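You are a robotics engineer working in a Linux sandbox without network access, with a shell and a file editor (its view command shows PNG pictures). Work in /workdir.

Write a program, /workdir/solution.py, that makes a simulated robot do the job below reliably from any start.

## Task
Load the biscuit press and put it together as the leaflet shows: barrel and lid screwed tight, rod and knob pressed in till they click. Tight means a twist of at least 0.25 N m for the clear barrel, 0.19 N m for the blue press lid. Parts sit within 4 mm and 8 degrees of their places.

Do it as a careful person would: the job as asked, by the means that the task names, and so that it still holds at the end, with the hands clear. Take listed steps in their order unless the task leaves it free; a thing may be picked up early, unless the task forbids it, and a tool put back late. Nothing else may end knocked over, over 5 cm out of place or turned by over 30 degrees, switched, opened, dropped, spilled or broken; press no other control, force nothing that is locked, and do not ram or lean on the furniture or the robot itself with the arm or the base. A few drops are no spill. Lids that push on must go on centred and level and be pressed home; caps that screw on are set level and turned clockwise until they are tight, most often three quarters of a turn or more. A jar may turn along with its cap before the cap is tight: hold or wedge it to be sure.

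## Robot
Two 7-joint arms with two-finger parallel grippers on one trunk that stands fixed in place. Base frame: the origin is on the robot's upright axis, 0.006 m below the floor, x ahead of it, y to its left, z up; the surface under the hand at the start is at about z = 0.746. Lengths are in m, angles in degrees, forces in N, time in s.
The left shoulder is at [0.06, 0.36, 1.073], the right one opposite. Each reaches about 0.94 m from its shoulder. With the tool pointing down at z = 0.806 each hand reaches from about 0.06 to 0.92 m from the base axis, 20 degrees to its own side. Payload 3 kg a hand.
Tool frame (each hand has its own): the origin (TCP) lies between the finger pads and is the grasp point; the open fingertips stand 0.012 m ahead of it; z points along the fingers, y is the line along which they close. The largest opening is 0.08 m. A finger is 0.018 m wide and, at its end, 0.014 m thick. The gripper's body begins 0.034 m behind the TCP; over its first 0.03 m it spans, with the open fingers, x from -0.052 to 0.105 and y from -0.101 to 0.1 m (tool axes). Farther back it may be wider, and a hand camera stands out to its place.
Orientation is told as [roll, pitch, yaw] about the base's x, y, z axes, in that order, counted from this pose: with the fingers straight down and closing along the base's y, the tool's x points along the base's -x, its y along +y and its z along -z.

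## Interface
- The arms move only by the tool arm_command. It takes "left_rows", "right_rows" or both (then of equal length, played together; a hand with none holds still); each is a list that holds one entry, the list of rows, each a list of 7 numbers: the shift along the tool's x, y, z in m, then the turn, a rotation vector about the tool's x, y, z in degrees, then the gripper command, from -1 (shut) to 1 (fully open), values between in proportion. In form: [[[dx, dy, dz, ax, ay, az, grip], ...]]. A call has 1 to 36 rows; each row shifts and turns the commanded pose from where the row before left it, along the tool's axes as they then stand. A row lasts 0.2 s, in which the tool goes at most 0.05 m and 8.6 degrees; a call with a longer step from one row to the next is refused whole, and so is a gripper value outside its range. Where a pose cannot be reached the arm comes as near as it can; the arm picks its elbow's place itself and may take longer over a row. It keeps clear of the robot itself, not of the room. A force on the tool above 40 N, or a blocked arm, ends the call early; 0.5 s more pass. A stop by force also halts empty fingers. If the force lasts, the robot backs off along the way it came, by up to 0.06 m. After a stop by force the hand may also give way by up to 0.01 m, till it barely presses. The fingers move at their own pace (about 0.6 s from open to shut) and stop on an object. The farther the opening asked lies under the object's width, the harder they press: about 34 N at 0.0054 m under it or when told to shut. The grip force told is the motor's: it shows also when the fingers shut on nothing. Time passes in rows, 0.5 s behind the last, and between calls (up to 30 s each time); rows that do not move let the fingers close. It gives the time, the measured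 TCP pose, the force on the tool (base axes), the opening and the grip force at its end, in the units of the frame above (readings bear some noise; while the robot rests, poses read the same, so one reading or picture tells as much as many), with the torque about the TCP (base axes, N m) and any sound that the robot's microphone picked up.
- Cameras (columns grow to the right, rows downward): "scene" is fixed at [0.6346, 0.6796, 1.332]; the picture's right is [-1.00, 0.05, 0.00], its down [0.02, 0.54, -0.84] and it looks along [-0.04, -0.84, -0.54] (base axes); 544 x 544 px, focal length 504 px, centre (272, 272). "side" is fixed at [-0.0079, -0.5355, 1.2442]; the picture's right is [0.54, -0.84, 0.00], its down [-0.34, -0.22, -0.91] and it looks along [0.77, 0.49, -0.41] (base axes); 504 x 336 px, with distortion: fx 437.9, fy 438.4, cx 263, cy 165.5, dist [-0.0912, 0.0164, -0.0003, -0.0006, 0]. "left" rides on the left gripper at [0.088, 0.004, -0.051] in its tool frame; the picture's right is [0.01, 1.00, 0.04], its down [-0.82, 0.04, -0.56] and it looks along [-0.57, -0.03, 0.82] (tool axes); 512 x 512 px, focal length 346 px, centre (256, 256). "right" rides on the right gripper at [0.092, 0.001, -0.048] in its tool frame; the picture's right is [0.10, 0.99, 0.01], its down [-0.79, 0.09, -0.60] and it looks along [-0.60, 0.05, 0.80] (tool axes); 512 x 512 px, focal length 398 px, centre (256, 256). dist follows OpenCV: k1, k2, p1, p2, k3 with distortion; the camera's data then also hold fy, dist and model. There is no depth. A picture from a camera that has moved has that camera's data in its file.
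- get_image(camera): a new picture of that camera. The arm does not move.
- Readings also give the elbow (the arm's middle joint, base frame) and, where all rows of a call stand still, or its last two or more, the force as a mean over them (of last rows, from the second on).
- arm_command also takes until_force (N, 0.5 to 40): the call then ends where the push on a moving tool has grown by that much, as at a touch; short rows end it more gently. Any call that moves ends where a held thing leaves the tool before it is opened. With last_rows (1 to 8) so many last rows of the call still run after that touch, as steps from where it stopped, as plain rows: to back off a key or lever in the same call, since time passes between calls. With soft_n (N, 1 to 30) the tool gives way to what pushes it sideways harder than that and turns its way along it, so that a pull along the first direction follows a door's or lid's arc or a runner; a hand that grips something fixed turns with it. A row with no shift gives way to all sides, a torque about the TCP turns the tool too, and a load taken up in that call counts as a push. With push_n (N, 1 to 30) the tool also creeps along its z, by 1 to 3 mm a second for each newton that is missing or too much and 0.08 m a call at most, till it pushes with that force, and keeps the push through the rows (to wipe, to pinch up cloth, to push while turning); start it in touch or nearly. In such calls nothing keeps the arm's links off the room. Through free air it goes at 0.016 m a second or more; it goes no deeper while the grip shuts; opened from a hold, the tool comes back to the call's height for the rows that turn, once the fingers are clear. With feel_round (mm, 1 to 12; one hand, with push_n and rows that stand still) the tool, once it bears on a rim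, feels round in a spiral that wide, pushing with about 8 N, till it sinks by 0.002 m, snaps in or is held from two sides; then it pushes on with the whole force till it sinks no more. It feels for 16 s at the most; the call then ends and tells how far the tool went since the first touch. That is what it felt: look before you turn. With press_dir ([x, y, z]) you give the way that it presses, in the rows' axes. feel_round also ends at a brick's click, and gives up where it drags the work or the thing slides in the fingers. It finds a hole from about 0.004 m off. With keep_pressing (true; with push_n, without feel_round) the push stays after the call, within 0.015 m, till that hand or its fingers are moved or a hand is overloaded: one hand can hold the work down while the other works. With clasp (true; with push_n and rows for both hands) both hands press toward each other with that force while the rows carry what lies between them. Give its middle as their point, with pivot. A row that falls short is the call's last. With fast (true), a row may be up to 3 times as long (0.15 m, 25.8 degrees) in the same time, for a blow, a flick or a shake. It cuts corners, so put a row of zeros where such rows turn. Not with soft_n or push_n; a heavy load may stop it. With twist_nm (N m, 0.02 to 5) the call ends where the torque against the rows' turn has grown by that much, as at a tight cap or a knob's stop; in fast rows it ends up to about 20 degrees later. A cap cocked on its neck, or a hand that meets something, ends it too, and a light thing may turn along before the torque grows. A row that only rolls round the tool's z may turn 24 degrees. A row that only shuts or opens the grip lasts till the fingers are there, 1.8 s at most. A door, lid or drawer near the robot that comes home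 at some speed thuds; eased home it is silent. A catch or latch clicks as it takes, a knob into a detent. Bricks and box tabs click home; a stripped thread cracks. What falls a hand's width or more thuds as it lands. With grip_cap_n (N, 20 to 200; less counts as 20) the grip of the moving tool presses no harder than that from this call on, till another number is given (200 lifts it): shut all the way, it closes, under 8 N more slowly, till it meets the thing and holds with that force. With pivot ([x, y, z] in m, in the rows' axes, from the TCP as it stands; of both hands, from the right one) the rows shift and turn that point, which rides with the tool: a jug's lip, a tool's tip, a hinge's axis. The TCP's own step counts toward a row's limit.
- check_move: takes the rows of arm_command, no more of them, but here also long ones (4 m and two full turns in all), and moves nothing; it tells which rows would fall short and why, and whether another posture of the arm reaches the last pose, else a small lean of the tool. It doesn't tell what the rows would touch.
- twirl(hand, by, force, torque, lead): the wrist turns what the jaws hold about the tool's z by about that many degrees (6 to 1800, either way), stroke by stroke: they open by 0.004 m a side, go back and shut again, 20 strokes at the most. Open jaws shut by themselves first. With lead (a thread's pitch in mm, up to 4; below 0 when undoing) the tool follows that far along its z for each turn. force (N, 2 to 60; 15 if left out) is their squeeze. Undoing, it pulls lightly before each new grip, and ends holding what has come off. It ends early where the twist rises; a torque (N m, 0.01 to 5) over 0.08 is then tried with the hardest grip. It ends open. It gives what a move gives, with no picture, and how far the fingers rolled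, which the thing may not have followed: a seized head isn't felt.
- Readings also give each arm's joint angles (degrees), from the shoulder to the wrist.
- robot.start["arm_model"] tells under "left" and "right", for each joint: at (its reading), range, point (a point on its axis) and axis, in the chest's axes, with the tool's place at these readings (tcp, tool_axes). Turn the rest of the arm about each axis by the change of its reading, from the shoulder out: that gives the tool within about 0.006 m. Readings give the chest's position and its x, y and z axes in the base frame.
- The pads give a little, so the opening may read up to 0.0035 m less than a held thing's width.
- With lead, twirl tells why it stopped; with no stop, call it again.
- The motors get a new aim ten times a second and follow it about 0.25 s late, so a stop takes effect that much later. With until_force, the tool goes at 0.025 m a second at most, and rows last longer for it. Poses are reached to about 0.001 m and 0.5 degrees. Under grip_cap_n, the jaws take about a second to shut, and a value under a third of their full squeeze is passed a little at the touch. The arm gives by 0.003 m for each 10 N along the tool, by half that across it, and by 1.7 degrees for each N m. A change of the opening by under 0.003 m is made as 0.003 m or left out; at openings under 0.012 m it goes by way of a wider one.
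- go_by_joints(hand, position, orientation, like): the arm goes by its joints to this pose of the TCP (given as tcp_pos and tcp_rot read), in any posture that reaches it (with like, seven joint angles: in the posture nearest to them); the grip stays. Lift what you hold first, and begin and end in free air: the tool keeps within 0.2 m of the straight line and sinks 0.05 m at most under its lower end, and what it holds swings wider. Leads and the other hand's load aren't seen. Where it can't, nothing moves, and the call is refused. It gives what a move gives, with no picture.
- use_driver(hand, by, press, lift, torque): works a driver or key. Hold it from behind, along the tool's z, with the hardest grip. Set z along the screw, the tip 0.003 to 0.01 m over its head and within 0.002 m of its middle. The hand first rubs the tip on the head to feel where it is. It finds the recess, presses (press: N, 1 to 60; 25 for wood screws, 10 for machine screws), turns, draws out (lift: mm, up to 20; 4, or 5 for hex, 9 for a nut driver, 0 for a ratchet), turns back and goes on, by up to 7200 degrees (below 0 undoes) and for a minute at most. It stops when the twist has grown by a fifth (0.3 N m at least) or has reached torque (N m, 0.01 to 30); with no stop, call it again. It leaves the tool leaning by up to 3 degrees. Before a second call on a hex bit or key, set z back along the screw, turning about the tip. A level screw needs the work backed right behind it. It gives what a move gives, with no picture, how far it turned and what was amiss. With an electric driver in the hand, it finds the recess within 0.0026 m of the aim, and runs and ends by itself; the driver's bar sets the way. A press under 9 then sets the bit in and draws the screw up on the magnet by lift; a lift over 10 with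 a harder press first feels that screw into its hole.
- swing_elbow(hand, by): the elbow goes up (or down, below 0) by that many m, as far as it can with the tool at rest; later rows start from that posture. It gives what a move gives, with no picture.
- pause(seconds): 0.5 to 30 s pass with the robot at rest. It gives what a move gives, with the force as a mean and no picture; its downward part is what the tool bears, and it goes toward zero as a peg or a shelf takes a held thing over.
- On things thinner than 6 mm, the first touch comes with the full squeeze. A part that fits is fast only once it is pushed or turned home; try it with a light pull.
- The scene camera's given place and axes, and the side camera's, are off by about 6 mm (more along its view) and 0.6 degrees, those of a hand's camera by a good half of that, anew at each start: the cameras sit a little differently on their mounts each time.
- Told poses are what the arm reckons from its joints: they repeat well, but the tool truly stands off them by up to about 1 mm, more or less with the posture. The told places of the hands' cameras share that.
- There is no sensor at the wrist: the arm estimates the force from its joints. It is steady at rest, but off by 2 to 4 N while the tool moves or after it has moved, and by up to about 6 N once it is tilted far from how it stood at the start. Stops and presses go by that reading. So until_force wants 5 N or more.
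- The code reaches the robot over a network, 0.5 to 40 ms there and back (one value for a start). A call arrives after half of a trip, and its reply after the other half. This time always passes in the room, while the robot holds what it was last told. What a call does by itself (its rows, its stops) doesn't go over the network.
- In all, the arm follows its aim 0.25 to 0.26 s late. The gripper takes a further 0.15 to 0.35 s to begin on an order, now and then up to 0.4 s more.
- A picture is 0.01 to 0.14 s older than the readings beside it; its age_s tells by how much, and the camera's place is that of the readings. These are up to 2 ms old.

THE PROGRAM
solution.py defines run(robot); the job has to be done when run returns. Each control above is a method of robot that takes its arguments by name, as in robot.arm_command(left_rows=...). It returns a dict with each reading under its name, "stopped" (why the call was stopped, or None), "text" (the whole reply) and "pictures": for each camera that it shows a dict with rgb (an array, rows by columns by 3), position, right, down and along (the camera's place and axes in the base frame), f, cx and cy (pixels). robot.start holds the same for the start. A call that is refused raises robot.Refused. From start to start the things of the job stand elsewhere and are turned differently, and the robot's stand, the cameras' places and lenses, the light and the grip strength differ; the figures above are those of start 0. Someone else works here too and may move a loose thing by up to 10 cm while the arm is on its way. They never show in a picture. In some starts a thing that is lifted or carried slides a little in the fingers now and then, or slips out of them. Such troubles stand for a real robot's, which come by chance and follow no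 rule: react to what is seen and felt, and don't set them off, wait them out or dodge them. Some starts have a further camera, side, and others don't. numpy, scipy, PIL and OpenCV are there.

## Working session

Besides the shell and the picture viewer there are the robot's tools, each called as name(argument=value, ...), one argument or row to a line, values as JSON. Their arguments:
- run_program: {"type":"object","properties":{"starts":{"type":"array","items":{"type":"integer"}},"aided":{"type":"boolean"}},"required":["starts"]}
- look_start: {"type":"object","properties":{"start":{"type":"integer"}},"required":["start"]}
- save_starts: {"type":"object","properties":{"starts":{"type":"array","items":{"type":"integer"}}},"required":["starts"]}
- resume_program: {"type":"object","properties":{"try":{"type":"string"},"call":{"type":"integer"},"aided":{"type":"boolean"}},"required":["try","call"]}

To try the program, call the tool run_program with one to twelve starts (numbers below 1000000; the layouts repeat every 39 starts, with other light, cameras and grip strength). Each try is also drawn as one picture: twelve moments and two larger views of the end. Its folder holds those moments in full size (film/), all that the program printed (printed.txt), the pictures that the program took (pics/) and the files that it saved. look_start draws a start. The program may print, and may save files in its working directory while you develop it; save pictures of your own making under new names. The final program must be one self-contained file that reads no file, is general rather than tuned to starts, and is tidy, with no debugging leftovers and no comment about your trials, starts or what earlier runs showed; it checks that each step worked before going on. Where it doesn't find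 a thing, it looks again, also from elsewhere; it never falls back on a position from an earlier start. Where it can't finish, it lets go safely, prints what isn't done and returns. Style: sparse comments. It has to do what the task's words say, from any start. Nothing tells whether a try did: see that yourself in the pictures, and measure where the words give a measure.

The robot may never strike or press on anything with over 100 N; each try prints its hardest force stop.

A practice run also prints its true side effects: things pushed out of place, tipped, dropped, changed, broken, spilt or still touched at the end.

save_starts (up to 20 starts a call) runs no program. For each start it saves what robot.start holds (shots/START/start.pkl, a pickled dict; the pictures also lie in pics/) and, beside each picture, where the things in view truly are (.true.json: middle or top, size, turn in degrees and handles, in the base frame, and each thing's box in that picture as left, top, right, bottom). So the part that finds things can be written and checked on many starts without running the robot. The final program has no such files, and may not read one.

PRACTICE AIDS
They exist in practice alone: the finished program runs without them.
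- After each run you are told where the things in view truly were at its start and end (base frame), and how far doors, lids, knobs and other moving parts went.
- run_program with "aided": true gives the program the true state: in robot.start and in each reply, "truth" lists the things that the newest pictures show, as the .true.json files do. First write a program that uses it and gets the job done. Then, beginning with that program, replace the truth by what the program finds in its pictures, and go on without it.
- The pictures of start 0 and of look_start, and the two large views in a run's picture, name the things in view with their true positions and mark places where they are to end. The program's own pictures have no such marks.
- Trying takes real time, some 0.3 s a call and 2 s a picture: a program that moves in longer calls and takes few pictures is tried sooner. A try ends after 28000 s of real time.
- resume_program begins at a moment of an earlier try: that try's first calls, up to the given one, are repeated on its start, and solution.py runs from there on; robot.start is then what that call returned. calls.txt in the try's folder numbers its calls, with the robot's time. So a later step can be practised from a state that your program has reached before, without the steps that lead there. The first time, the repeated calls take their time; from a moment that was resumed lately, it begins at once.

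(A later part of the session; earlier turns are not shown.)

```bash
cd /workdir && sed -n 400,800p dev/task.py
```

```text
            for height in (0.008, 0.004):
                arm.trim(raised(entry, height), step=0.008)
            if self.sink(arm, entry, sorted(square(reach, 0.0008), key=np.linalg.norm)):
                break
            if part.name in THREADED and self.caught(arm):
                break
            arm.trim(raised(arm.pose, entry[2, 3] + 0.03 - arm.pose[2, 3]), step=0.01)
        else:
            raise Trouble(f"the {part.name} does not go in")
        if part.name == "disc":  # it is too thin to be guided in
            arm.align(raised(entry, arm.pose[2, 3] - entry[2, 3]))
        self.release(arm, 0.01)
        self.enrol(part)
        arm.nudge(Z * (self.summit() + 0.05 - arm.pose[2, 3]), step=0.015)

    def sink(self, arm, entry, pattern):
        """Lowers the held part from the entry pose as far as the fingers can go, feeling for the way in."""
        part, = arm.load
        threaded = part.name in THREADED
        depth = self.summit() + part.length / 2 - (self.seat(part) + 0.002 if threaded else self.seat(part, True))
        if part.name in ("disc", "dough", "piston"):
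            depth = min(depth, lowest(finger_boxes(0), entry) - self.summit() - (0.004 if part.name == "dough" else 0.001))
        elif part.name == "collar":
            depth = entry[2, 3] + 0.028 - self.summit()
        slack = mm(10) - 0.0045 if threaded else 0.004
        goal, hops, ledge = raised(entry, -depth), iter(pattern), np.inf
        while (hop := next(hops, None)) is not None:
            aim = shift(hop) @ goal
            arm.trim(raised(aim, max(0, arm.pose[2, 3] - goal[2, 3] - 0.0015)))
            if part.name == "rod" and not self.enters_hub(arm, raised(aim, depth - 0.005)):
                arm.nudge(Z * 0.009)
                continue
            arrived = arm.lower(aim)
            short = arm.pose[2, 3] - goal[2, 3]
            if short < ledge - 0.004:
                goal, hops, ledge = aim, iter(pattern[1:]), short
            if arrived or short < slack or threaded and short < min(ledge - 0.0013, slack + 0.002):
                return True
            ledge = max(ledge, short)
            arm.nudge(Z * 0.005)
        return False

    def caught(self, arm):
        """Whether the held part's thread has taken hold right at the rim: the press then comes up with it."""
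        self.plan.watch(arm.other, top_of(self.press[-1]), arm.other.sign * BEARINGS[1])
        arm.nudge(Z * 0.004)
        try:
            return self.astray(self.view(arm.other), 0.012)[2] > 0.004
        finally:
            arm.lower(raised(arm.pose, -0.01))

    def enters_hub(self, arm, goal):
        """The piston yields on the soft dough, so only the camera tells whether the rod pushes it down."""
        piston = self.parts["piston"]
        arm.lower(goal)
        view = self.side_view(self.view(arm.other))
        return fit([piston], [view], [0.001, 0.001, 0.005, 0, 0, 0, 0], cover=arm.load).motion[2, 3] > -0.002

    def check(self, part):
        arm, watcher = self.roles()
        if part.name == "disc":
            views = self.circle_round(arm, part, tool_pose(part.centre, -30 * arm.sign), 0.07)
        else:
            views = self.side_views(watcher, part.centre)
        nominal = part.pose
        pose, score = self.refined(part, views)
        part.pose = nominal if part not in self.scene.marks() else pose
        if score < 0.2:
            self.press.remove(part)
            raise Trouble(f"the {part.name} is not in its place")
        return views

    def look_over_press(self, arm):
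        top = max(self.press, key=lambda part: top_of(part)[2])
        self.locate_press(arm, self.circle_round(arm, top, tool_pose(top.centre, -30 * arm.sign)))

    # Work for two hands

    def roles(self):
        """The arm that works on the press, and the one that holds it."""
        self.withdraw()
        arm = max(self.arms, key=lambda one: one.sign * self.press[0].centre[1])
        return arm, arm.other

    def holds(self, holder, point, yaws=SIDEWAYS, tilts=(88,)):
        options = []
        for yaw, tilt in itertools.product(yaws, tilts):
            tool = pads_at(point, yaw * holder.sign, tilt)
            options.append((0.7 * abs(yaw - yaws[0]) + 3 * abs(tilt - tilts[0]), holder, [backed(tool, 0.09), backed(tool, 0.04), tool]))
        return options

    @contextlib.contextmanager
    def steadied(self, holder, part, height, width, yaws=SIDEWAYS, tilts=(88,), back=0):
        """Holds the press from the side at that height."""
        opening = min(OPEN, mm(width) + 0.04)
        poses = self.plan.go(self.holds(holder, [*part.centre[:2], height], yaws, tilts), opening, self.press, alone=True)[1]
        astray = self.astray(self.view(holder), 0.012)
        if abs(astray[2]) > 0.006:
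            raise Trouble("the press is not at the height it should be")
        start, near, tool = shift(astray * [1, 1, 0]) @ poses
        holder.move(near, step=0.02)
        self.reach(holder, backed(tool, back), start)
        try:
            for _ in range(3):
                if self.grip(holder, part, width):
                    break
                holder.jaws(opening)
                holder.nudge(Z * 0.0015)
            else:
                raise Trouble(f"the {part.name} could not be held")
            yield
        finally:
            holder.aim = holder.pose
            holder.jaws(opening)
            holder.move(backed(holder.aim, 0.09), step=0.02)

    @contextlib.contextmanager
    def enclosed(self, arm, part, yaws, tilt, span):
        """Has the open fingers round a part of the press, midway in a stroke."""
        opening = 2 * part.radius + 0.02
        options = []
        for yaw in yaws:
            tool = pads_at(top_of(part) - Z * mm(FITTINGS[part.name].depth), yaw * arm.sign, tilt)
            above = raised(tool, max(0.035, self.summit() - tool[2, 3] - 0.015))
            options.append((abs(yaw - yaws[0]), arm, [above, *[turn(Z * span * share, part.centre) @ tool for share in (0, 0.5, -0.5)]]))
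        above, middle = self.plan.go(options, opening, self.press)[1][:2]
        self.reach(arm, middle, above)
        try:
            yield middle
        finally:
            arm.load, arm.aim = {}, arm.pose
            arm.jaws(opening)
            arm.nudge(Z * (above[2, 3] - middle[2, 3]), step=0.02)

    def screw(self, arm, part, middle, span, turned=0, holder=None):
        """Turns the part clockwise, stroke by stroke: until it is tight against the holder, or without one until it is nearly home."""
        def at(angle, depth=0):
            return turn(Z * angle, part.centre) @ raised(middle, -depth - sunk)

        def twist():
            return abs(holder.reading("torque")[2] - slack)

        sunk = strains = 0
        for _ in range(18):
            arm.jaws(2 * part.radius + 0.02)
            angle = (middle[:3, :3] @ between(middle, arm.pose)[1])[2]
            arm.aim = arm.pose
            arm.move(*[at(a) for a in np.linspace(angle, span / 2, int(abs(span / 2 - angle) / 8) + 2)[1:]])
            slack = holder and holder.reading("torque")[2]
            if not self.grip(arm, part):
                raise Trouble(f"the fingers missed the {part.name}")
            arm.move(at(span / 2, 0.003))
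            level, angle, bound = arm.pose[2, 3], span / 2, False
            while angle > 8 - span / 2 and not bound:
                pace = 8 if turned < 500 else 3
                if arm.move(*[at(a, 0.003 + PITCH * (span / 2 - a) / 360) for a in np.arange(angle - pace, -span / 2 - 1, -pace)], twist_nm=0.4):
                    break
                bound = not holder
                for step in range(12 * bool(holder)):
                    arm.move(turn(Z * -1.5, part.centre) @ arm.aim)
                    if twist() > max(TIGHT - 0.04 * strains, 0.4):  # a weak grip slips before it reaches the full twist
                        return sunk + level - arm.pose[2, 3]
                    if step > 3 and twist() < 0.2:
                        break
                    strains += step > 3 and twist() > 0.33
                angle = (middle[:3, :3] @ between(middle, arm.pose)[1])[2]
            sunk += level - arm.pose[2, 3]
            turned += span
            arm.nudge(Z * (arm.pose[2, 3] - arm.aim[2, 3]))
            if not holder and (bound or turned >= 720 and sunk > (0.004 if turned < 960 else 0.001)):
                return sunk
        raise Trouble(f"the {part.name} does not get tight")

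    def tighten_barrel(self):
        foot, barrel = self.parts["foot"], self.parts["barrel"]
        arm, holder = self.roles()
        self.look_over_press(arm)
        # The foot is too low to be held on the table, so the press is lifted for the last turn.
        options = [(500 * lift + cost, *option) for lift in (0.055, 0.08, 0.11, 0.15, 0.2)
                   for cost, *option in self.holds(holder, foot.centre + Z * lift)]
        lift = self.plan.rank(options, OPEN, self.press, alone=True)[0][1][-1][2, 3] - foot.centre[2] + 0.005
        with self.enclosed(arm, barrel, (-90, -75, -105), 0, 120) as middle:
            self.screw(arm, barrel, middle, 120)
            barrel.pose[2, 3], middle[2, 3] = self.seat(barrel), arm.pose[2, 3]
            arm.load = {part: np.linalg.solve(arm.pose, part.pose) for part in self.press}
            try:
                arm.move(raised(arm.pose, 0.01), raised(middle, lift), step=0.02)
                arm.load = {}
                with self.steadied(holder, foot, foot.centre[2], 57):
                    self.screw(arm, barrel, arm.pose, 80, 720, holder)
            finally:
                arm.load = {}
                if arm.gripping():
                    landing = raised(arm.pose, middle[2, 3] - arm.pose[2, 3])
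                    arm.trim(raised(landing, 0.03), step=0.02)
                    arm.lower(raised(landing, -0.01))
                for part in self.press:
                    part.pose = shift([*part.centre[:2], self.seat(part)])

    def holding_barrel(self, holder):
        barrel = self.parts["barrel"]
        return self.steadied(holder, barrel, top_of(barrel)[2] - mm(10) - 0.02, 46, *BARREL_HOLD)

    def tighten_lid(self):
        lid = self.parts["lid"]
        arm, holder = self.roles()
        self.look_over_press(arm)
        with self.enclosed(arm, lid, LID_YAWS, LID_TILT, 80) as middle, self.holding_barrel(holder):
            self.screw(arm, lid, middle, 80, 0, holder)
        lid.pose[2, 3] = self.seat(lid)

    def try_lid(self):
        """The barrel's ends look alike, but only one takes the lid's thread: over the other the lid slides right home."""
        barrel, lid = self.parts["barrel"], self.parts["lid"]
        self.set_down(self.take(barrel, lying_too=True), self.work_spots(barrel, [lid]))
        press, self.press[:] = self.press[:], [barrel]
        try:
            self.look_over_press(self.roles()[0])
            arm = self.take(lid, arms=[holder.other for holder in self.holders(barrel.centre, [barrel, lid])])
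            home = lid.centre * [1, 1, 0]
            self.present(arm, barrel)
            entries = [self.entry(arm, barrel, yaw * arm.sign) for yaw in LID_YAWS]
            options = [(10 * rank, arm, [raised(entry, 0.03), entry]) for rank, entry in enumerate(entries)]
            entry = self.plan.go(options, arm.width, [barrel])[1][1]
            with self.holding_barrel(arm.other):
                arm.trim(shift([0.006, 0, 0.008]) @ entry, step=0.01)
                arm.lower(shift([0.006, 0, -0.008]) @ entry)
                rim = arm.pose[2, 3]
                arm.nudge(Z * 0.005)
                arm.trim(raised(entry, arm.pose[2, 3] - entry[2, 3]))
                arm.lower(raised(entry, -0.015))
                if arm.pose[2, 3] > rim - mm(10) + 0.002:
                    arm.feel_in()
                sunk = rim - arm.pose[2, 3]
                arm.nudge(Z * 0.04, step=0.005)
        finally:
            self.press[:] = press
        if sunk > mm(10) - 0.002:
            barrel.pose = barrel.pose @ turn(X * 180)
        barrel.reversible = sunk < 0.001
        self.set_down(arm, [home])
        if barrel.reversible:
            raise Trouble("the lid did not go onto the barrel")

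    def click(self, arm, part, top):
        """Presses a part home with shut fingertips, while the other hand takes the load off the dough."""
        # Turned askew to the holder, the hand passes beside the holder's camera.
        tools = [tool_pose(top + Z * 0.022, heading(-arm.other.pose[:3, 2]) + askew) for askew in (42, -42)]
        above = self.plan.go([(0, arm, [raised(tool, 0.03), tool]) for tool in tools], 0, self.press, alone=True)[1][1]
        arm.trim(above, step=0.015)
        arm.lower(raised(above, -0.02))
        level = arm.pose[2, 3]
        for _ in range(12):
            arm.nudge(-Z * 0.002, step=0.001)
            if self.rig.clicks or abs(arm.reading("force")[2]) > 35 or level - arm.pose[2, 3] > 0.0035:
                break
        arm.move(raised(above, 0.04), step=0.015)
        part.pose[2, 3] = self.seat(part, not self.rig.clicks)

    @contextlib.contextmanager
    def perched(self, holder):
        """Rests the held piston on the barrel's rim, which bears more than the fingers can; yields how far it moved."""
        home = holder.pose
        up, aside = Z * (mm(20) + 0.006), mm(17) * unit(home[:3, 2] * [-1, -1, 0])
        holder.move(shift(up) @ home, shift(up + aside) @ home, step=0.004)
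        holder.lower(shift(aside + Z * mm(15)) @ home)
        try:
            yield aside + Z * mm(20)
        finally:
            holder.trim(shift(up + aside + Z * 0.004) @ home, step=0.004)
            for hop in sorted(square(2, 0.0008), key=np.linalg.norm):
                holder.trim(shift(up + hop) @ home, step=0.004)
                if holder.lower(shift(hop + Z * 0.005) @ home):
                    break
                holder.nudge(Z * 0.005)
            holder.lower(shift(hop) @ home)

    # The job

    def stand_foot(self):
        foot = self.parts["foot"]
        self.touch_table(next(self.scene.free_spots((0.5, 0))))
        arm = self.take(foot)
        self.set_down(arm, self.work_spots(foot, self.parts.values()))
        for each in (arm, arm.other):
            self.calibrate(each)
        self.press.append(foot)

    def fit_disc(self):
        disc = self.parts["disc"]
        views = self.add("disc")
        # The star's edges in the two pictures coincide on the disc's seat only if it lies flat.
        patch = square(22, mm(0.5)) + top_of(disc)
        overlap = max(np.corrcoef([np.linalg.norm(sample(view.grain, view.project(patch + Z * rise)), axis=1) for view in views])[0, 1]
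                      for rise in np.linspace(-0.003, 0.003, 13))
        rise = self.disc_rise() if overlap > 0.36 else np.inf
        if abs(rise) < 0.004:
            return
        self.press.remove(disc)
        if rise > 0:
            self.tip_out_disc(heading(leaning(disc, views, disc.centre + Z * 0.007, [27], 0.0015, self.press)[:3, 2]))
        raise Trouble("the disc did not lie flat in the foot")

    def disc_rise(self):
        """How far above the disc's place in the foot the fingertips come to rest."""
        disc = self.parts["disc"]
        top = np.array([*self.parts["foot"].centre[:2], self.seat(disc) + disc.length / 2])
        return self.feel_level(top, 0.007) - top[2]

    def tip_out_disc(self, low_side):
        """A cocked disc jams when it is pressed, so it is let out just over the table."""
        foot, disc = self.parts["foot"], self.parts["disc"]
        home, disc.pose = foot.centre * [1, 1, 0], None
        arm = self.pick(foot, Approach((-20, -10, 0), 0, low_side + np.arange(-60, 61, 15)), self.arms)
        tilts = np.linspace(0, 110, 8) + np.degrees(np.arcsin(arm.pose[2, 0]))
        options = [(25 * rank + 1000 * height, arm, [tool_pose(spot + Z * (self.scene.table + height), yaw, tilt) for tilt in tilts])
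                   for rank, spot in zip(range(3), self.scene.free_spots((0.48, 0.2 * arm.sign)))
                   for yaw in YAWS for height in (0.06, 0.09, 0.12)]
        poses = self.plan.go(options, arm.width)[1]
        arm.move(*poses, swing=5)
        arm.move(*poses[::-1])
        disc.pose = self.scene.resting(disc, shift(foot.centre))
        self.set_down(arm, [home])
        if self.disc_rise() > -0.004:
            self.enrol(disc)

    def fit_barrel(self):
        if self.parts["barrel"].reversible:
            self.try_lid()
        self.add("barrel")
        self.tighten_barrel()

    def fit_rod(self):
        rod = self.parts["rod"]
        self.add("rod")
        for support in (lambda _: contextlib.nullcontext(0), self.perched):
            arm, holder = self.roles()
            with self.steadied(holder, self.parts["piston"], self.scene.table + mm(115) + 0.011, 20), support(holder) as moved:
                self.click(arm, rod, top_of(rod) + moved)
            if self.rig.clicks:
                return
        raise Trouble("the rod did not click")

    def fit_lid(self):
        self.add("lid")
        self.tighten_lid()

    def fit_knob(self):
        knob = self.parts["knob"]
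        self.add("knob")
        arm, holder = self.roles()
        with self.steadied(holder, self.parts["rod"], self.scene.table + mm(161.5), 12, tilts=(92,), back=0.002):
            self.click(arm, knob, top_of(knob))
        if not self.rig.clicks:
            raise Trouble("the knob did not click")
        self.check(knob)

    def free_hands(self):
        for arm in self.arms:
            load = list(arm.load)
            if load and arm.gripping():
                with contextlib.suppress(Trouble):
                    self.plan.park(arm.other)
                with contextlib.suppress(Trouble):
                    self.set_down(arm)
            if arm.load and arm.gripping():
                with contextlib.suppress(Trouble):
                    arm.lower(raised(arm.pose, self.scene.table - load[0].surface()[:, 2].min()))
                self.release(arm)
            for part in load:
                part.pose = self.scene.resting(part, part.pose)
            arm.load = {}
        with contextlib.suppress(Trouble):
            self.withdraw()

    def withdraw(self):
        upper, lower = sorted(self.arms, key=lambda one: -one.pose[2, 3])
        with contextlib.suppress(Cramped):
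            self.plan.park(upper)
        self.plan.park(lower)
        self.plan.park(upper)

    def steps(self):
        return [
            ("look over the table", self.survey),
            ("stand the foot", self.stand_foot),
            ("lay in the star disc", self.fit_disc),
            ("screw in the barrel", self.fit_barrel),
            ("load the dough", lambda: self.add("dough")),
            ("put in the piston", lambda: self.add("piston")),
            ("click in the rod", self.fit_rod),
            ("screw on the lid", self.fit_lid),
            ("slip on the collar", lambda: self.add("collar")),
            ("slip on the handle", lambda: self.add("handle")),
            ("click on the knob", self.fit_knob),
        ]
```

```bash
cd /workdir && cat dev/parts.py dev/scene.py
```

```text
# Colour classes: ranges of log(red / green), log(blue / green) and log(brightness / the picture's median).
GREY = (-0.2, 0.2), (-0.25, 0.2), (-0.9, 1.5)
CLEAR = (-0.15, 0.18), (-0.22, 0.15), (-0.6, 0.7)
WHITE = (-0.16, 0.18), (-0.28, 0.15), (-0.15, 1.5)
BLACK = (-0.2, 0.2), (-0.22, 0.2), (-2.5, -0.05)
GOLD = (-0.08, 0.55), (-2.2, -0.25), (-1.4, 1.5)
TAN = (0, 0.45), (-1.3, -0.25), (-0.7, 1.2)
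RED = (0.45, 2.2), (-1.2, 0.35), (-1.8, 0.8)
BLUE = (-1.2, -0.08), (0.15, 1), (-1.4, 1)
MIRROR = (-0.2, 0.45), (-0.7, 0.2), (-1, 1.5)

# Nominal shapes in mm, as tubes (inner radius, outer radius, bottom, top); one common scale is measured.
SHAPES = {
    "foot": dict(tubes=[(24.3, 28.65, 12.5, 25), (20, 28.6, 0, 12.5)], colour=GREY),
    "disc": dict(tubes=[(0, 23.45, 0, 2.8)], colour=GOLD, stand=31),
    "barrel": dict(tubes=[(21, 23, 0, 100), (0, 23.8, 0.5, 9), (0, 23.8, 91, 99.5)], colour=CLEAR),
    "dough": dict(tubes=[(0, 19.3, 0, 79.5)], colour=TAN),
    "piston": dict(tubes=[(0, 20.1, 0, 10), (6.3, 10.4, 10, 28)], colour=WHITE),
    "rod": dict(tubes=[(0, 5.9, 0, 65.5), (0, 3.75, 65.5, 92)], colour=MIRROR, stand=4),
    "lid": dict(tubes=[(6.5, 27.8, 21.8, 25.8), (21, 28.7, 10, 21.8), (24.3, 28.7, 0, 10)], colour=BLUE),
    "collar": dict(tubes=[(6.5, 11.65, 0, 17.8)], colour=RED),
    "handle": dict(tubes=[(4.5, 10.7, 0, 15.8)], colour=BLACK, bar=(41.7, 8, 7)),
    "knob": dict(tubes=[(0, 11.65, 10, 18.7), (4, 11.65, 0, 10)], colour=BLUE),
}


class Part:
    """A part of the press. Its pose is that of its middle, with z along its axis."""

    scale = 1.0

    def __init__(self, name, tubes, colour, stand=0, bar=None):
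        self.name, self.colour, self.stand, self.bar = name, colour, stand, bar
        self.tubes = np.array(tubes, float)
        self.tubes[:, 2:] -= self.tubes[:, 3].max() / 2
        self.reversible = name in ("disc", "barrel", "dough", "collar", "handle")
        self.one_sided = name in ("foot", "piston", "lid", "knob")
        self.pose = None

    @property
    def centre(self):
        return self.pose[:3, 3].copy()

    @property
    def length(self):
        return mm(2 * self.tubes[:, 3].max())

    @property
    def radius(self):
        return mm(self.tubes[:, 1].max())

    @property
    def lying(self):
        return abs(self.pose[2, 2]) < 0.7

    @property
    def directed(self):
        """Whether it matters how the part is turned on the table."""
        return self.lying or bool(self.bar)

    def faces(self):
        """For each face that the part can rest on, the usual one first, the ways it may be turned."""
        yaws = [turn(Z * yaw) for yaw in range(0, 180 if self.reversible else 360, 10)]
        upright, lying = yaws if self.bar else yaws[:1], [yaw @ turn(X * 90) for yaw in yaws]
        faces = {"barrel": [lying, upright], "disc": [upright]}.get(self.name, [upright, lying])
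        return faces + [[turn(X * 180)]] * self.one_sided

    def holds(self, local, margin):
        """Which points (nominal mm, in the part's frame) lie in the part grown by the margin."""
        spread, height = np.hypot(local[..., 0], local[..., 1]), local[..., 2]
        inside = (np.abs(local) < np.add(self.bar, margin)).all(-1) if self.bar else False
        for inner, outer, bottom, top in self.tubes + np.array([-1, 1, -1, 1]) * margin:
            inside = inside | (spread > inner) & (spread < outer) & (height > bottom) & (height < top)
        return inside

    def gaps(self, points, pose):
        """How far the points lie outside the part's bounds."""
        x, y, z = np.abs(apply(np.linalg.inv(pose), points)).T
        spread = np.hypot((x - mm(self.bar[0] - 7)).clip(0) if self.bar else x, y)
        return np.hypot((spread - self.radius).clip(0), (z - self.length / 2).clip(0))

    def hides(self, points, eye, pose, margin=-0.25):
        local, eye = (apply(np.linalg.inv(pose), p) / mm(1) for p in (points, eye))
        steps = np.linspace(0.8, 10, 40)[:, None, None] ** 2
        return self.holds(local + unit(eye - local) * steps, margin).any(0)

    def outline(self, pose, eye, spacing):
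        """Points and directions of the edges that show from the eye."""
        toward = apply(np.linalg.inv(pose), eye) / mm(1)
        points, tangents = [], []

        def line(a, b):
            count = max(2, int(np.linalg.norm(b - a) / spacing))
            points.append(np.linspace(a, b, 2 * count + 1)[1::2])
            tangents.append(np.tile(unit(b - a), (count, 1)))

        rims = [rim for tube in self.tubes for rim in itertools.product(tube[:2], tube[2:])]
        for radius, height in rims:
            if radius and rims.count((radius, height)) == 1:  # flush joints do not show
                spokes = circle(np.linspace(0, 360, max(12, int(6.3 * radius / spacing)), endpoint=False))
                points.append(radius * spokes + Z * height)
                tangents.append(np.cross(Z, spokes))
        for inner, outer, bottom, top in self.tubes:
            spread = np.hypot(*toward[:2])
            for radius in (outer, inner * (self.colour is CLEAR)):
                if 0 < radius < spread:
                    for side in circle(heading(toward) + np.degrees(np.arccos(radius / spread)) * np.array([-1, 1])):
                        line(radius * side + Z * bottom, radius * side + Z * top)
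        if self.bar:
            box = corners(np.negative(self.bar), self.bar)
            for a, b in itertools.combinations(box, 2):
                if (a != b).sum() == 1:
                    line(a, b)
        points, tangents = apply(pose, mm(np.concatenate(points))), np.concatenate(tangents) @ pose[:3, :3].T
        shown = np.linalg.norm(np.cross(tangents, unit(eye - points)), axis=1) > 0.3
        if self.colour is not CLEAR:
            shown &= ~self.hides(points, eye, pose)
        return points[shown], tangents[shown]

    def surface(self, pose=None):
        """Points spread over the outside."""
        points = [corners(np.negative(self.bar), self.bar) * [share, 1, 1] for share in np.linspace(0.3, 1, 5) if self.bar]
        for _, outer, bottom, top in self.tubes:
            rim = outer * circle(np.linspace(0, 360, int(outer) + 4, endpoint=False))
            points += [rim + Z * height for height in np.linspace(bottom, top, int((top - bottom) / 9) + 2)]
        return apply(self.pose if pose is None else pose, mm(np.concatenate(points)))

    def bulk(self):
        """Points spread over the outside and through the inside."""
        return np.concatenate([self.centre + share * (self.surface() - self.centre) for share in (1, 0.6, 0.2)])

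    def patch(self, pose):
        """Points that show the part's colour."""
        inner, outer, bottom, top = self.tubes[0]
        if self.bar or abs(pose[2, 2]) < 0.7:
            return apply(pose, mm(np.linspace(-0.7, 0.7, 12)[:, None] * (X * self.bar[0] if self.bar else Z * self.tubes[:, 3].max())))
        height = (top + bottom) / 2 + np.sign(pose[2, 2]) * max(0, (top - bottom) / 2 - 3)
        return apply(pose, mm(circle(np.arange(0, 360, 30)) * max(0.7 * outer, (inner + outer) / 2) + Z * height))


def mm(nominal):
    return nominal * Part.scale / 1000


def circle(angles):
    angles = np.radians(angles)
    return np.stack([np.cos(angles), np.sin(angles), 0 * angles], -1)


def distance(points, to):
    return cKDTree(to).query(points)[0] if len(to) else np.full(len(points), 9.0)


def confirmed(clouds, distinct):
    """The points, thinned out, that show in two scans or lie on a wide surface of a colour distinct from the table's."""
    cloud = np.concatenate(clouds)
    cloud = cloud[(cloud[:, 0] > 0.2) & (cloud[:, 0] < 1.2) & (np.abs(cloud[:, 1]) < 0.85) & (cloud[:, 2] > 0.0075)]
    size = np.where(cloud[:, 2:] > 0.11, 0.01, 0.005)
    cloud = np.unique(np.round(cloud / size) * size, axis=0)
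    distinct = np.unique(np.round(distinct / 0.01) * 0.01, axis=0)
    witnesses = sum(distance(cloud, own) < 0.005 + 0.03 * cloud[:, 2] for own in clouds)
    return cloud[(witnesses > 1) | (cKDTree(distinct).query_ball_point(cloud, 0.025, return_length=True) > 16)]


def without_specks(cloud):
    cells = tuple(np.round(cloud[:, :2] / 0.005 + [0, 175]).astype(int).T)
    ground = np.zeros((250, 350), bool)
    ground[cells] = True
    ground = ndimage.binary_opening(ndimage.binary_closing(ground, np.ones((2, 2))), np.ones((4, 4)))
    crowd = cKDTree(cloud).query_ball_point(cloud, 0.04, return_length=True)
    return cloud[np.where(cloud[:, 2] > 0.11, crowd > 12, ndimage.binary_dilation(ground)[cells])]


def front_edge(views, level):
    """The inward normal and the offset of the table's front edge, a long straight step up in brightness."""
    points = square(100, 0.004) * [0.6, 1, 1] + [0.36, 0, level]
    steps = count = 0
    for view in views:
        seen = view.sees(points - X * 0.005) & view.sees(points + X * 0.005)
        outer, inner = (sample(view.hues, view.project(points + X * side))[:, 2] for side in (-0.005, 0.005))
        steps, count = steps + seen * np.clip(inner - outer, -0.3, 0.3), count + seen
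    found = []
    for normal in circle(np.arange(-35, 35, 0.5)):
        votes, bounds = np.histogram(points @ normal, 100, (0.1, 0.58), weights=steps / (count + 0.5))
        found.append((votes.max(), normal, bounds[votes.argmax() + 1]))
    return max(found, key=lambda item: item[0])[1:]


class Scene:
    """What is known of the table and of the things on it."""

    CELLS = np.stack(np.meshgrid(np.arange(0.2, 1, 0.008), np.arange(-0.72, 0.72, 0.008), [0]), -1).reshape(-1, 3)
    PLAINEST_FIRST = "lid dough disc piston knob collar foot handle rod barrel".split()

    def __init__(self):
        self.parts = {name: Part(name, **shape) for name, shape in SHAPES.items()}
        self.press = []
        self.table = None
        self.edge = X, 0
        self.clutter = self.bare = np.zeros((0, 3))  # heights count from the table
        self.mistakes = collections.defaultdict(list)
        self.looks = collections.defaultdict(lambda: 0.3)  # how well each part showed at first
        self.disc_place = np.zeros(2)  # at first, on the block that also holds the rod
        self.backdrop = []  # the first survey's pictures, with the parts blanked

    @property
    def level(self):
        return self.table or TABLE

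    def inset(self, points):
        """How far the points lie behind the table's front edge."""
        return points @ self.edge[0] - self.edge[1]

    def set_table(self, level):
        self.table = level
        for part in self.placed():
            if part not in self.press:
                part.pose[2, 3] = self.resting(part, part.pose)[2, 3]

    def placed(self):
        return [part for part in self.parts.values() if part.pose is not None]

    def marks(self):
        """The parts of the press that show well enough to find it by."""
        return [part for part in self.press if part.name not in ("disc", "barrel", "dough")] or self.press

    def resting(self, part, pose):
        return shift(Z * (self.table + mm(part.stand) - part.surface(pose)[:, 2].min())) @ pose

    def obstacles(self, skip=()):
        points = self.clutter + Z * self.level
        for part in skip:
            if part.stand:  # the block that it stands on is flat, whatever the scan's noise says
                points = points[(np.linalg.norm(points[:, :2] - part.centre[:2], axis=1) > 0.075) | (points[:, 2] > self.table + 0.045)]
        return np.concatenate([points, *[part.surface() for part in self.placed() if part not in skip]])

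    def read(self, stations):
        """Takes in a survey: triples of pictures, the middle one first."""
        views = [station[0] for station in stations]
        scans = [stereo(station[0], station[1:]) for station in stations]
        first = self.table is None
        if first:
            self.table = np.median([level for level, _ in scans])
        clouds = [view.position + (points - view.position) * (view.position[2] - self.table) / (view.position[2] - level)
                  - Z * self.table for view, (level, points) in zip(views, scans)]
        distinct = [cloud[~view.shows_table(cloud + Z * self.table)] for view, cloud in zip(views, clouds)]
        self.clutter = confirmed(clouds, np.concatenate(distinct))
        cells = self.CELLS + Z * self.table
        self.bare = sum(view.sees(cells) * (view.shows_table(cells) - 0.3) for view in views) > 0
        self.edge = front_edge(views, self.table)
        self.bare &= self.inset(cells) > 0.02
        if first:
            self.gauge(views)
        else:
            self.update(views)
        self.clutter = without_specks(self.clutter)

    def gauge(self, views):
        """Finds the parts for the first time; the plainest ones give the scale and the table's height."""
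        gauges = []
        for name in self.PLAINEST_FIRST:
            part = self.parts[name]
            if not self.spot(part, views):
                continue
            growth = self.sharpen(part, views, 0.006, 0.05)
            if len(gauges) < 4:
                gauges.append([Part.scale * growth, part.centre[2] - growth * (self.resting(part, part.pose)[2, 3] - self.table)])
                Part.scale, self.table = np.median(gauges, 0)
            self.set_table(self.table)
            self.discount(part)
            self.looks[part] = max(0.22, self.presence(part, part.pose, views))
            if part.name == "disc":
                self.disc_place = part.centre[:2]
        self.backdrop = views
        for view, part in itertools.product(views, self.placed()):
            view.blank(part.centre + 1.3 * (part.surface() - part.centre))

    def update(self, views):
        """Searches for the parts that are no longer where they were."""
        if self.press:
            self.follow_press(views)
        lost = [part for part in map(self.parts.get, self.PLAINEST_FIRST) if part not in self.press and (
            part.pose is None or self.doubts(part, part.pose) or self.presence(part, part.pose, views) < 0.7 * self.looks[part])]
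        for part in self.placed():
            if part not in lost:
                self.discount(part)
        for part in lost:
            before = part.pose
            found = self.spot(part, views, lost)
            if found:
                self.sharpen(part, views)
                self.discount(part)
            if part.name == "barrel" and found and not part.lying and before is not None and abs(before[2, 2]) > 0.9:
                part.pose[:3, :3] = turn(X * 180 * (before[2, 2] < 0))[:3, :3]
            elif part.name == "barrel":
                part.reversible = True

    def follow_press(self, views):
        marks = [part for part in self.marks() if part.name in ("foot", "lid")]
        offsets = square(7, 0.0025)
        found = []
        for tile in square(3, 0.035):
            scores = agreement([(part, shift(tile) @ part.pose) for part in marks], views, offsets)
            found.append((scores.max(), tile + offsets[scores.argmax()]))
        score, offset = max(found, key=lambda item: item[0])
        if score < 0.15:
            raise Trouble("the press is not to be seen")
        for part in self.press:
            part.pose = shift(offset) @ part.pose

    def doubts(self, part, pose):
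        return sum(np.linalg.norm(pose[:2, 3] - wrong[:2]) < 0.012 for wrong in self.mistakes[part])

    def presence(self, part, pose, views):
        """How well the views show the part at about that pose."""
        found = [np.max(match(part, pose, view, square(3, 0.0015), self.press), 1) for view in views if view.sees(pose[:3, 3])]
        return sum(score * sight for score, sight in found) / (0.5 + sum(sight for _, sight in found))

    def sharpen(self, part, views, rise=0, growth=0):
        near = [view for view in views if view.sees(part.centre)] or views
        result = fit([part], near, [0.01, 0.01, rise, 0, 0, 8 * part.directed, growth], (0.002, 0.25))
        part.pose = result.motion @ part.pose
        if part.one_sided and not part.lying:
            part.pose = max(part.pose, part.pose @ turn(X * 180), key=lambda pose: evidence(part, pose, near))
        return 1 + result.growth

    def discount(self, part):
        """Takes the points that belong to the part out of the clutter."""
        shell = part.bulk() - Z * self.table
        heights, top = self.clutter[:, 2], shell[:, 2].max()
        own = (distance(self.clutter[:, :2], shell[:, :2]) < 0.012 + 0.15 * np.minimum(heights, top)) & (heights < 1.3 * top + 0.02)
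        own &= heights > 0.032 * bool(part.stand)
        self.clutter = self.clutter[~own]

    def rod_likelihood(self, pose, views):
        """The polished rod mirrors what is round it, but when it stands its tip and shoulder shine."""
        rod = self.parts["rod"]
        spots = apply(pose, mm(rod.tubes[:, 3:]) * Z)
        glints = [sample(view.glints, view.project(spots)).mean() for view in views if view.sees(spots).all()]
        gleam = np.clip(7 * sum(glints) / (len(glints) + 0.5), 0.3, 1.3) if pose[2, 2] > 0.9 else 0.8
        in_block = rod.stand and abs(np.linalg.norm(pose[:2, 3] - self.disc_place) - mm(73)) < 0.02
        return 2 * gleam if in_block else gleam

    def spot(self, part, views, lost=()):
        """Searches the table for a part: first as it usually rests, then on any face."""
        moved = part.pose is not None and self.presence(part, part.pose, views) < 0.17
        taken = np.concatenate([np.zeros((0, 2)), *[other.bulk()[:, :2] for other in self.placed()
                                                    if other not in (part, *lost, *self.press[1:])]])
        flat, heights = self.CELLS[:, :2], self.clutter[:, 2]
        vacant = distance(flat, taken) > 0.008
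        solid = without_specks(self.clutter)
        cluttered = distance(flat, solid[:, :2]) < 0.004
        vacant &= distance(flat, solid[solid[:, 2] > 0.14, :2]) > 0.06

        def weight(pose):
            """How likely the place is: near the last one, and with bare table round it."""
            near = np.linalg.norm(flat - pose[:2, 3], axis=1) < 0.09
            ring = np.abs(distance(flat[near], part.surface(pose)[:, :2]) - 0.026) < 0.008
            crowded = cluttered[near][ring].sum() / max(1, ring.sum())
            apart = 0 if part.pose is None else np.linalg.norm(pose[:2, 3] - part.centre[:2])
            likely = np.interp(apart, [0.11, 0.4], [1, 0.7]) * (1 if part.stand else 1 - 0.8 * crowded)
            likely *= 0.5 ** (min(distance(pose[None, :2, 3], taken)[0], self.inset(pose[:3, 3])) < 0.008)
            return likely * (self.rod_likelihood(pose, views) if part.name == "rod" else 1)

        found = [(0, part.stand, None)]
        usual, *others = part.faces()
        for face, part.stand in [(usual, part.stand), *[(face, 0) for face in [usual] * bool(part.stand) + others]]:
            rests = [self.resting(part, rest) for rest in face]
            top = part.surface(rests[0])[:, 2].max() - self.table
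            where = vacant.copy()
            if len(rests) > 1 and part.colour is not BLACK:  # plain black gives no depth
                fitting = (heights > 0.8 * top - 0.008) & (heights < top + 0.02)
                where &= distance(flat, self.clutter[fitting, :2]) < max(part.length / 2, 0.035)
            if moved:
                where |= vacant & (np.linalg.norm(flat - part.centre[:2], axis=1) < 0.15)
            prior = 1 if face is usual else 0.9
            scored = [(prior * score * weight(pose), pose) for score, pose in search(part, views, rests, self.CELLS[where], self.press)]
            for score, pose in sorted(scored, key=lambda item: -item[0])[:60]:
                if moved:  # what looked like the part before it moved is something else
                    score -= 0.8 * weight(pose) * max(0, self.presence(part, pose, self.backdrop) - 0.05)
                found.append((score * 0.6 ** (0 if moved else self.doubts(part, pose)), part.stand, pose))
            if not lost and max(item[0] for item in found) > 0.22:
                break
        score, stand, pose = max(found, key=lambda item: item[0])
        self.found = found
        part.stand, part.pose = (stand, pose) if score > 0.13 else found[0][1:]
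        return part.pose is not None

    def free_spots(self, wish, skip=(), apart=0.17):
        """Bare places on the table, the best first: roomy, near the wished place, and away from anything tall."""
        things = self.obstacles(skip) - Z * self.table
        flat = self.CELLS[:, :2]
        room = distance(flat, np.concatenate([things[things[:, 2] > 0.008, :2], flat[~self.bare]]))
        cost = (np.linalg.norm(flat - wish, axis=1) + 4 * (0.07 - room).clip(0)
                + 2 * (0.13 - distance(flat, things[things[:, 2] > 0.04, :2])).clip(0)
                + 2 * (0.22 - distance(flat, things[things[:, 2] > 0.11, :2])).clip(0)
                + 4 * (apart - distance(flat, [part.centre[:2] for part in self.press if part not in skip])).clip(0))
        cost[room < 0.042] = np.inf
        while np.isfinite(cost.min()):
            best = self.CELLS[cost.argmin()]
            yield best
            cost[np.linalg.norm(self.CELLS - best, axis=1) < 0.04] = np.inf
```

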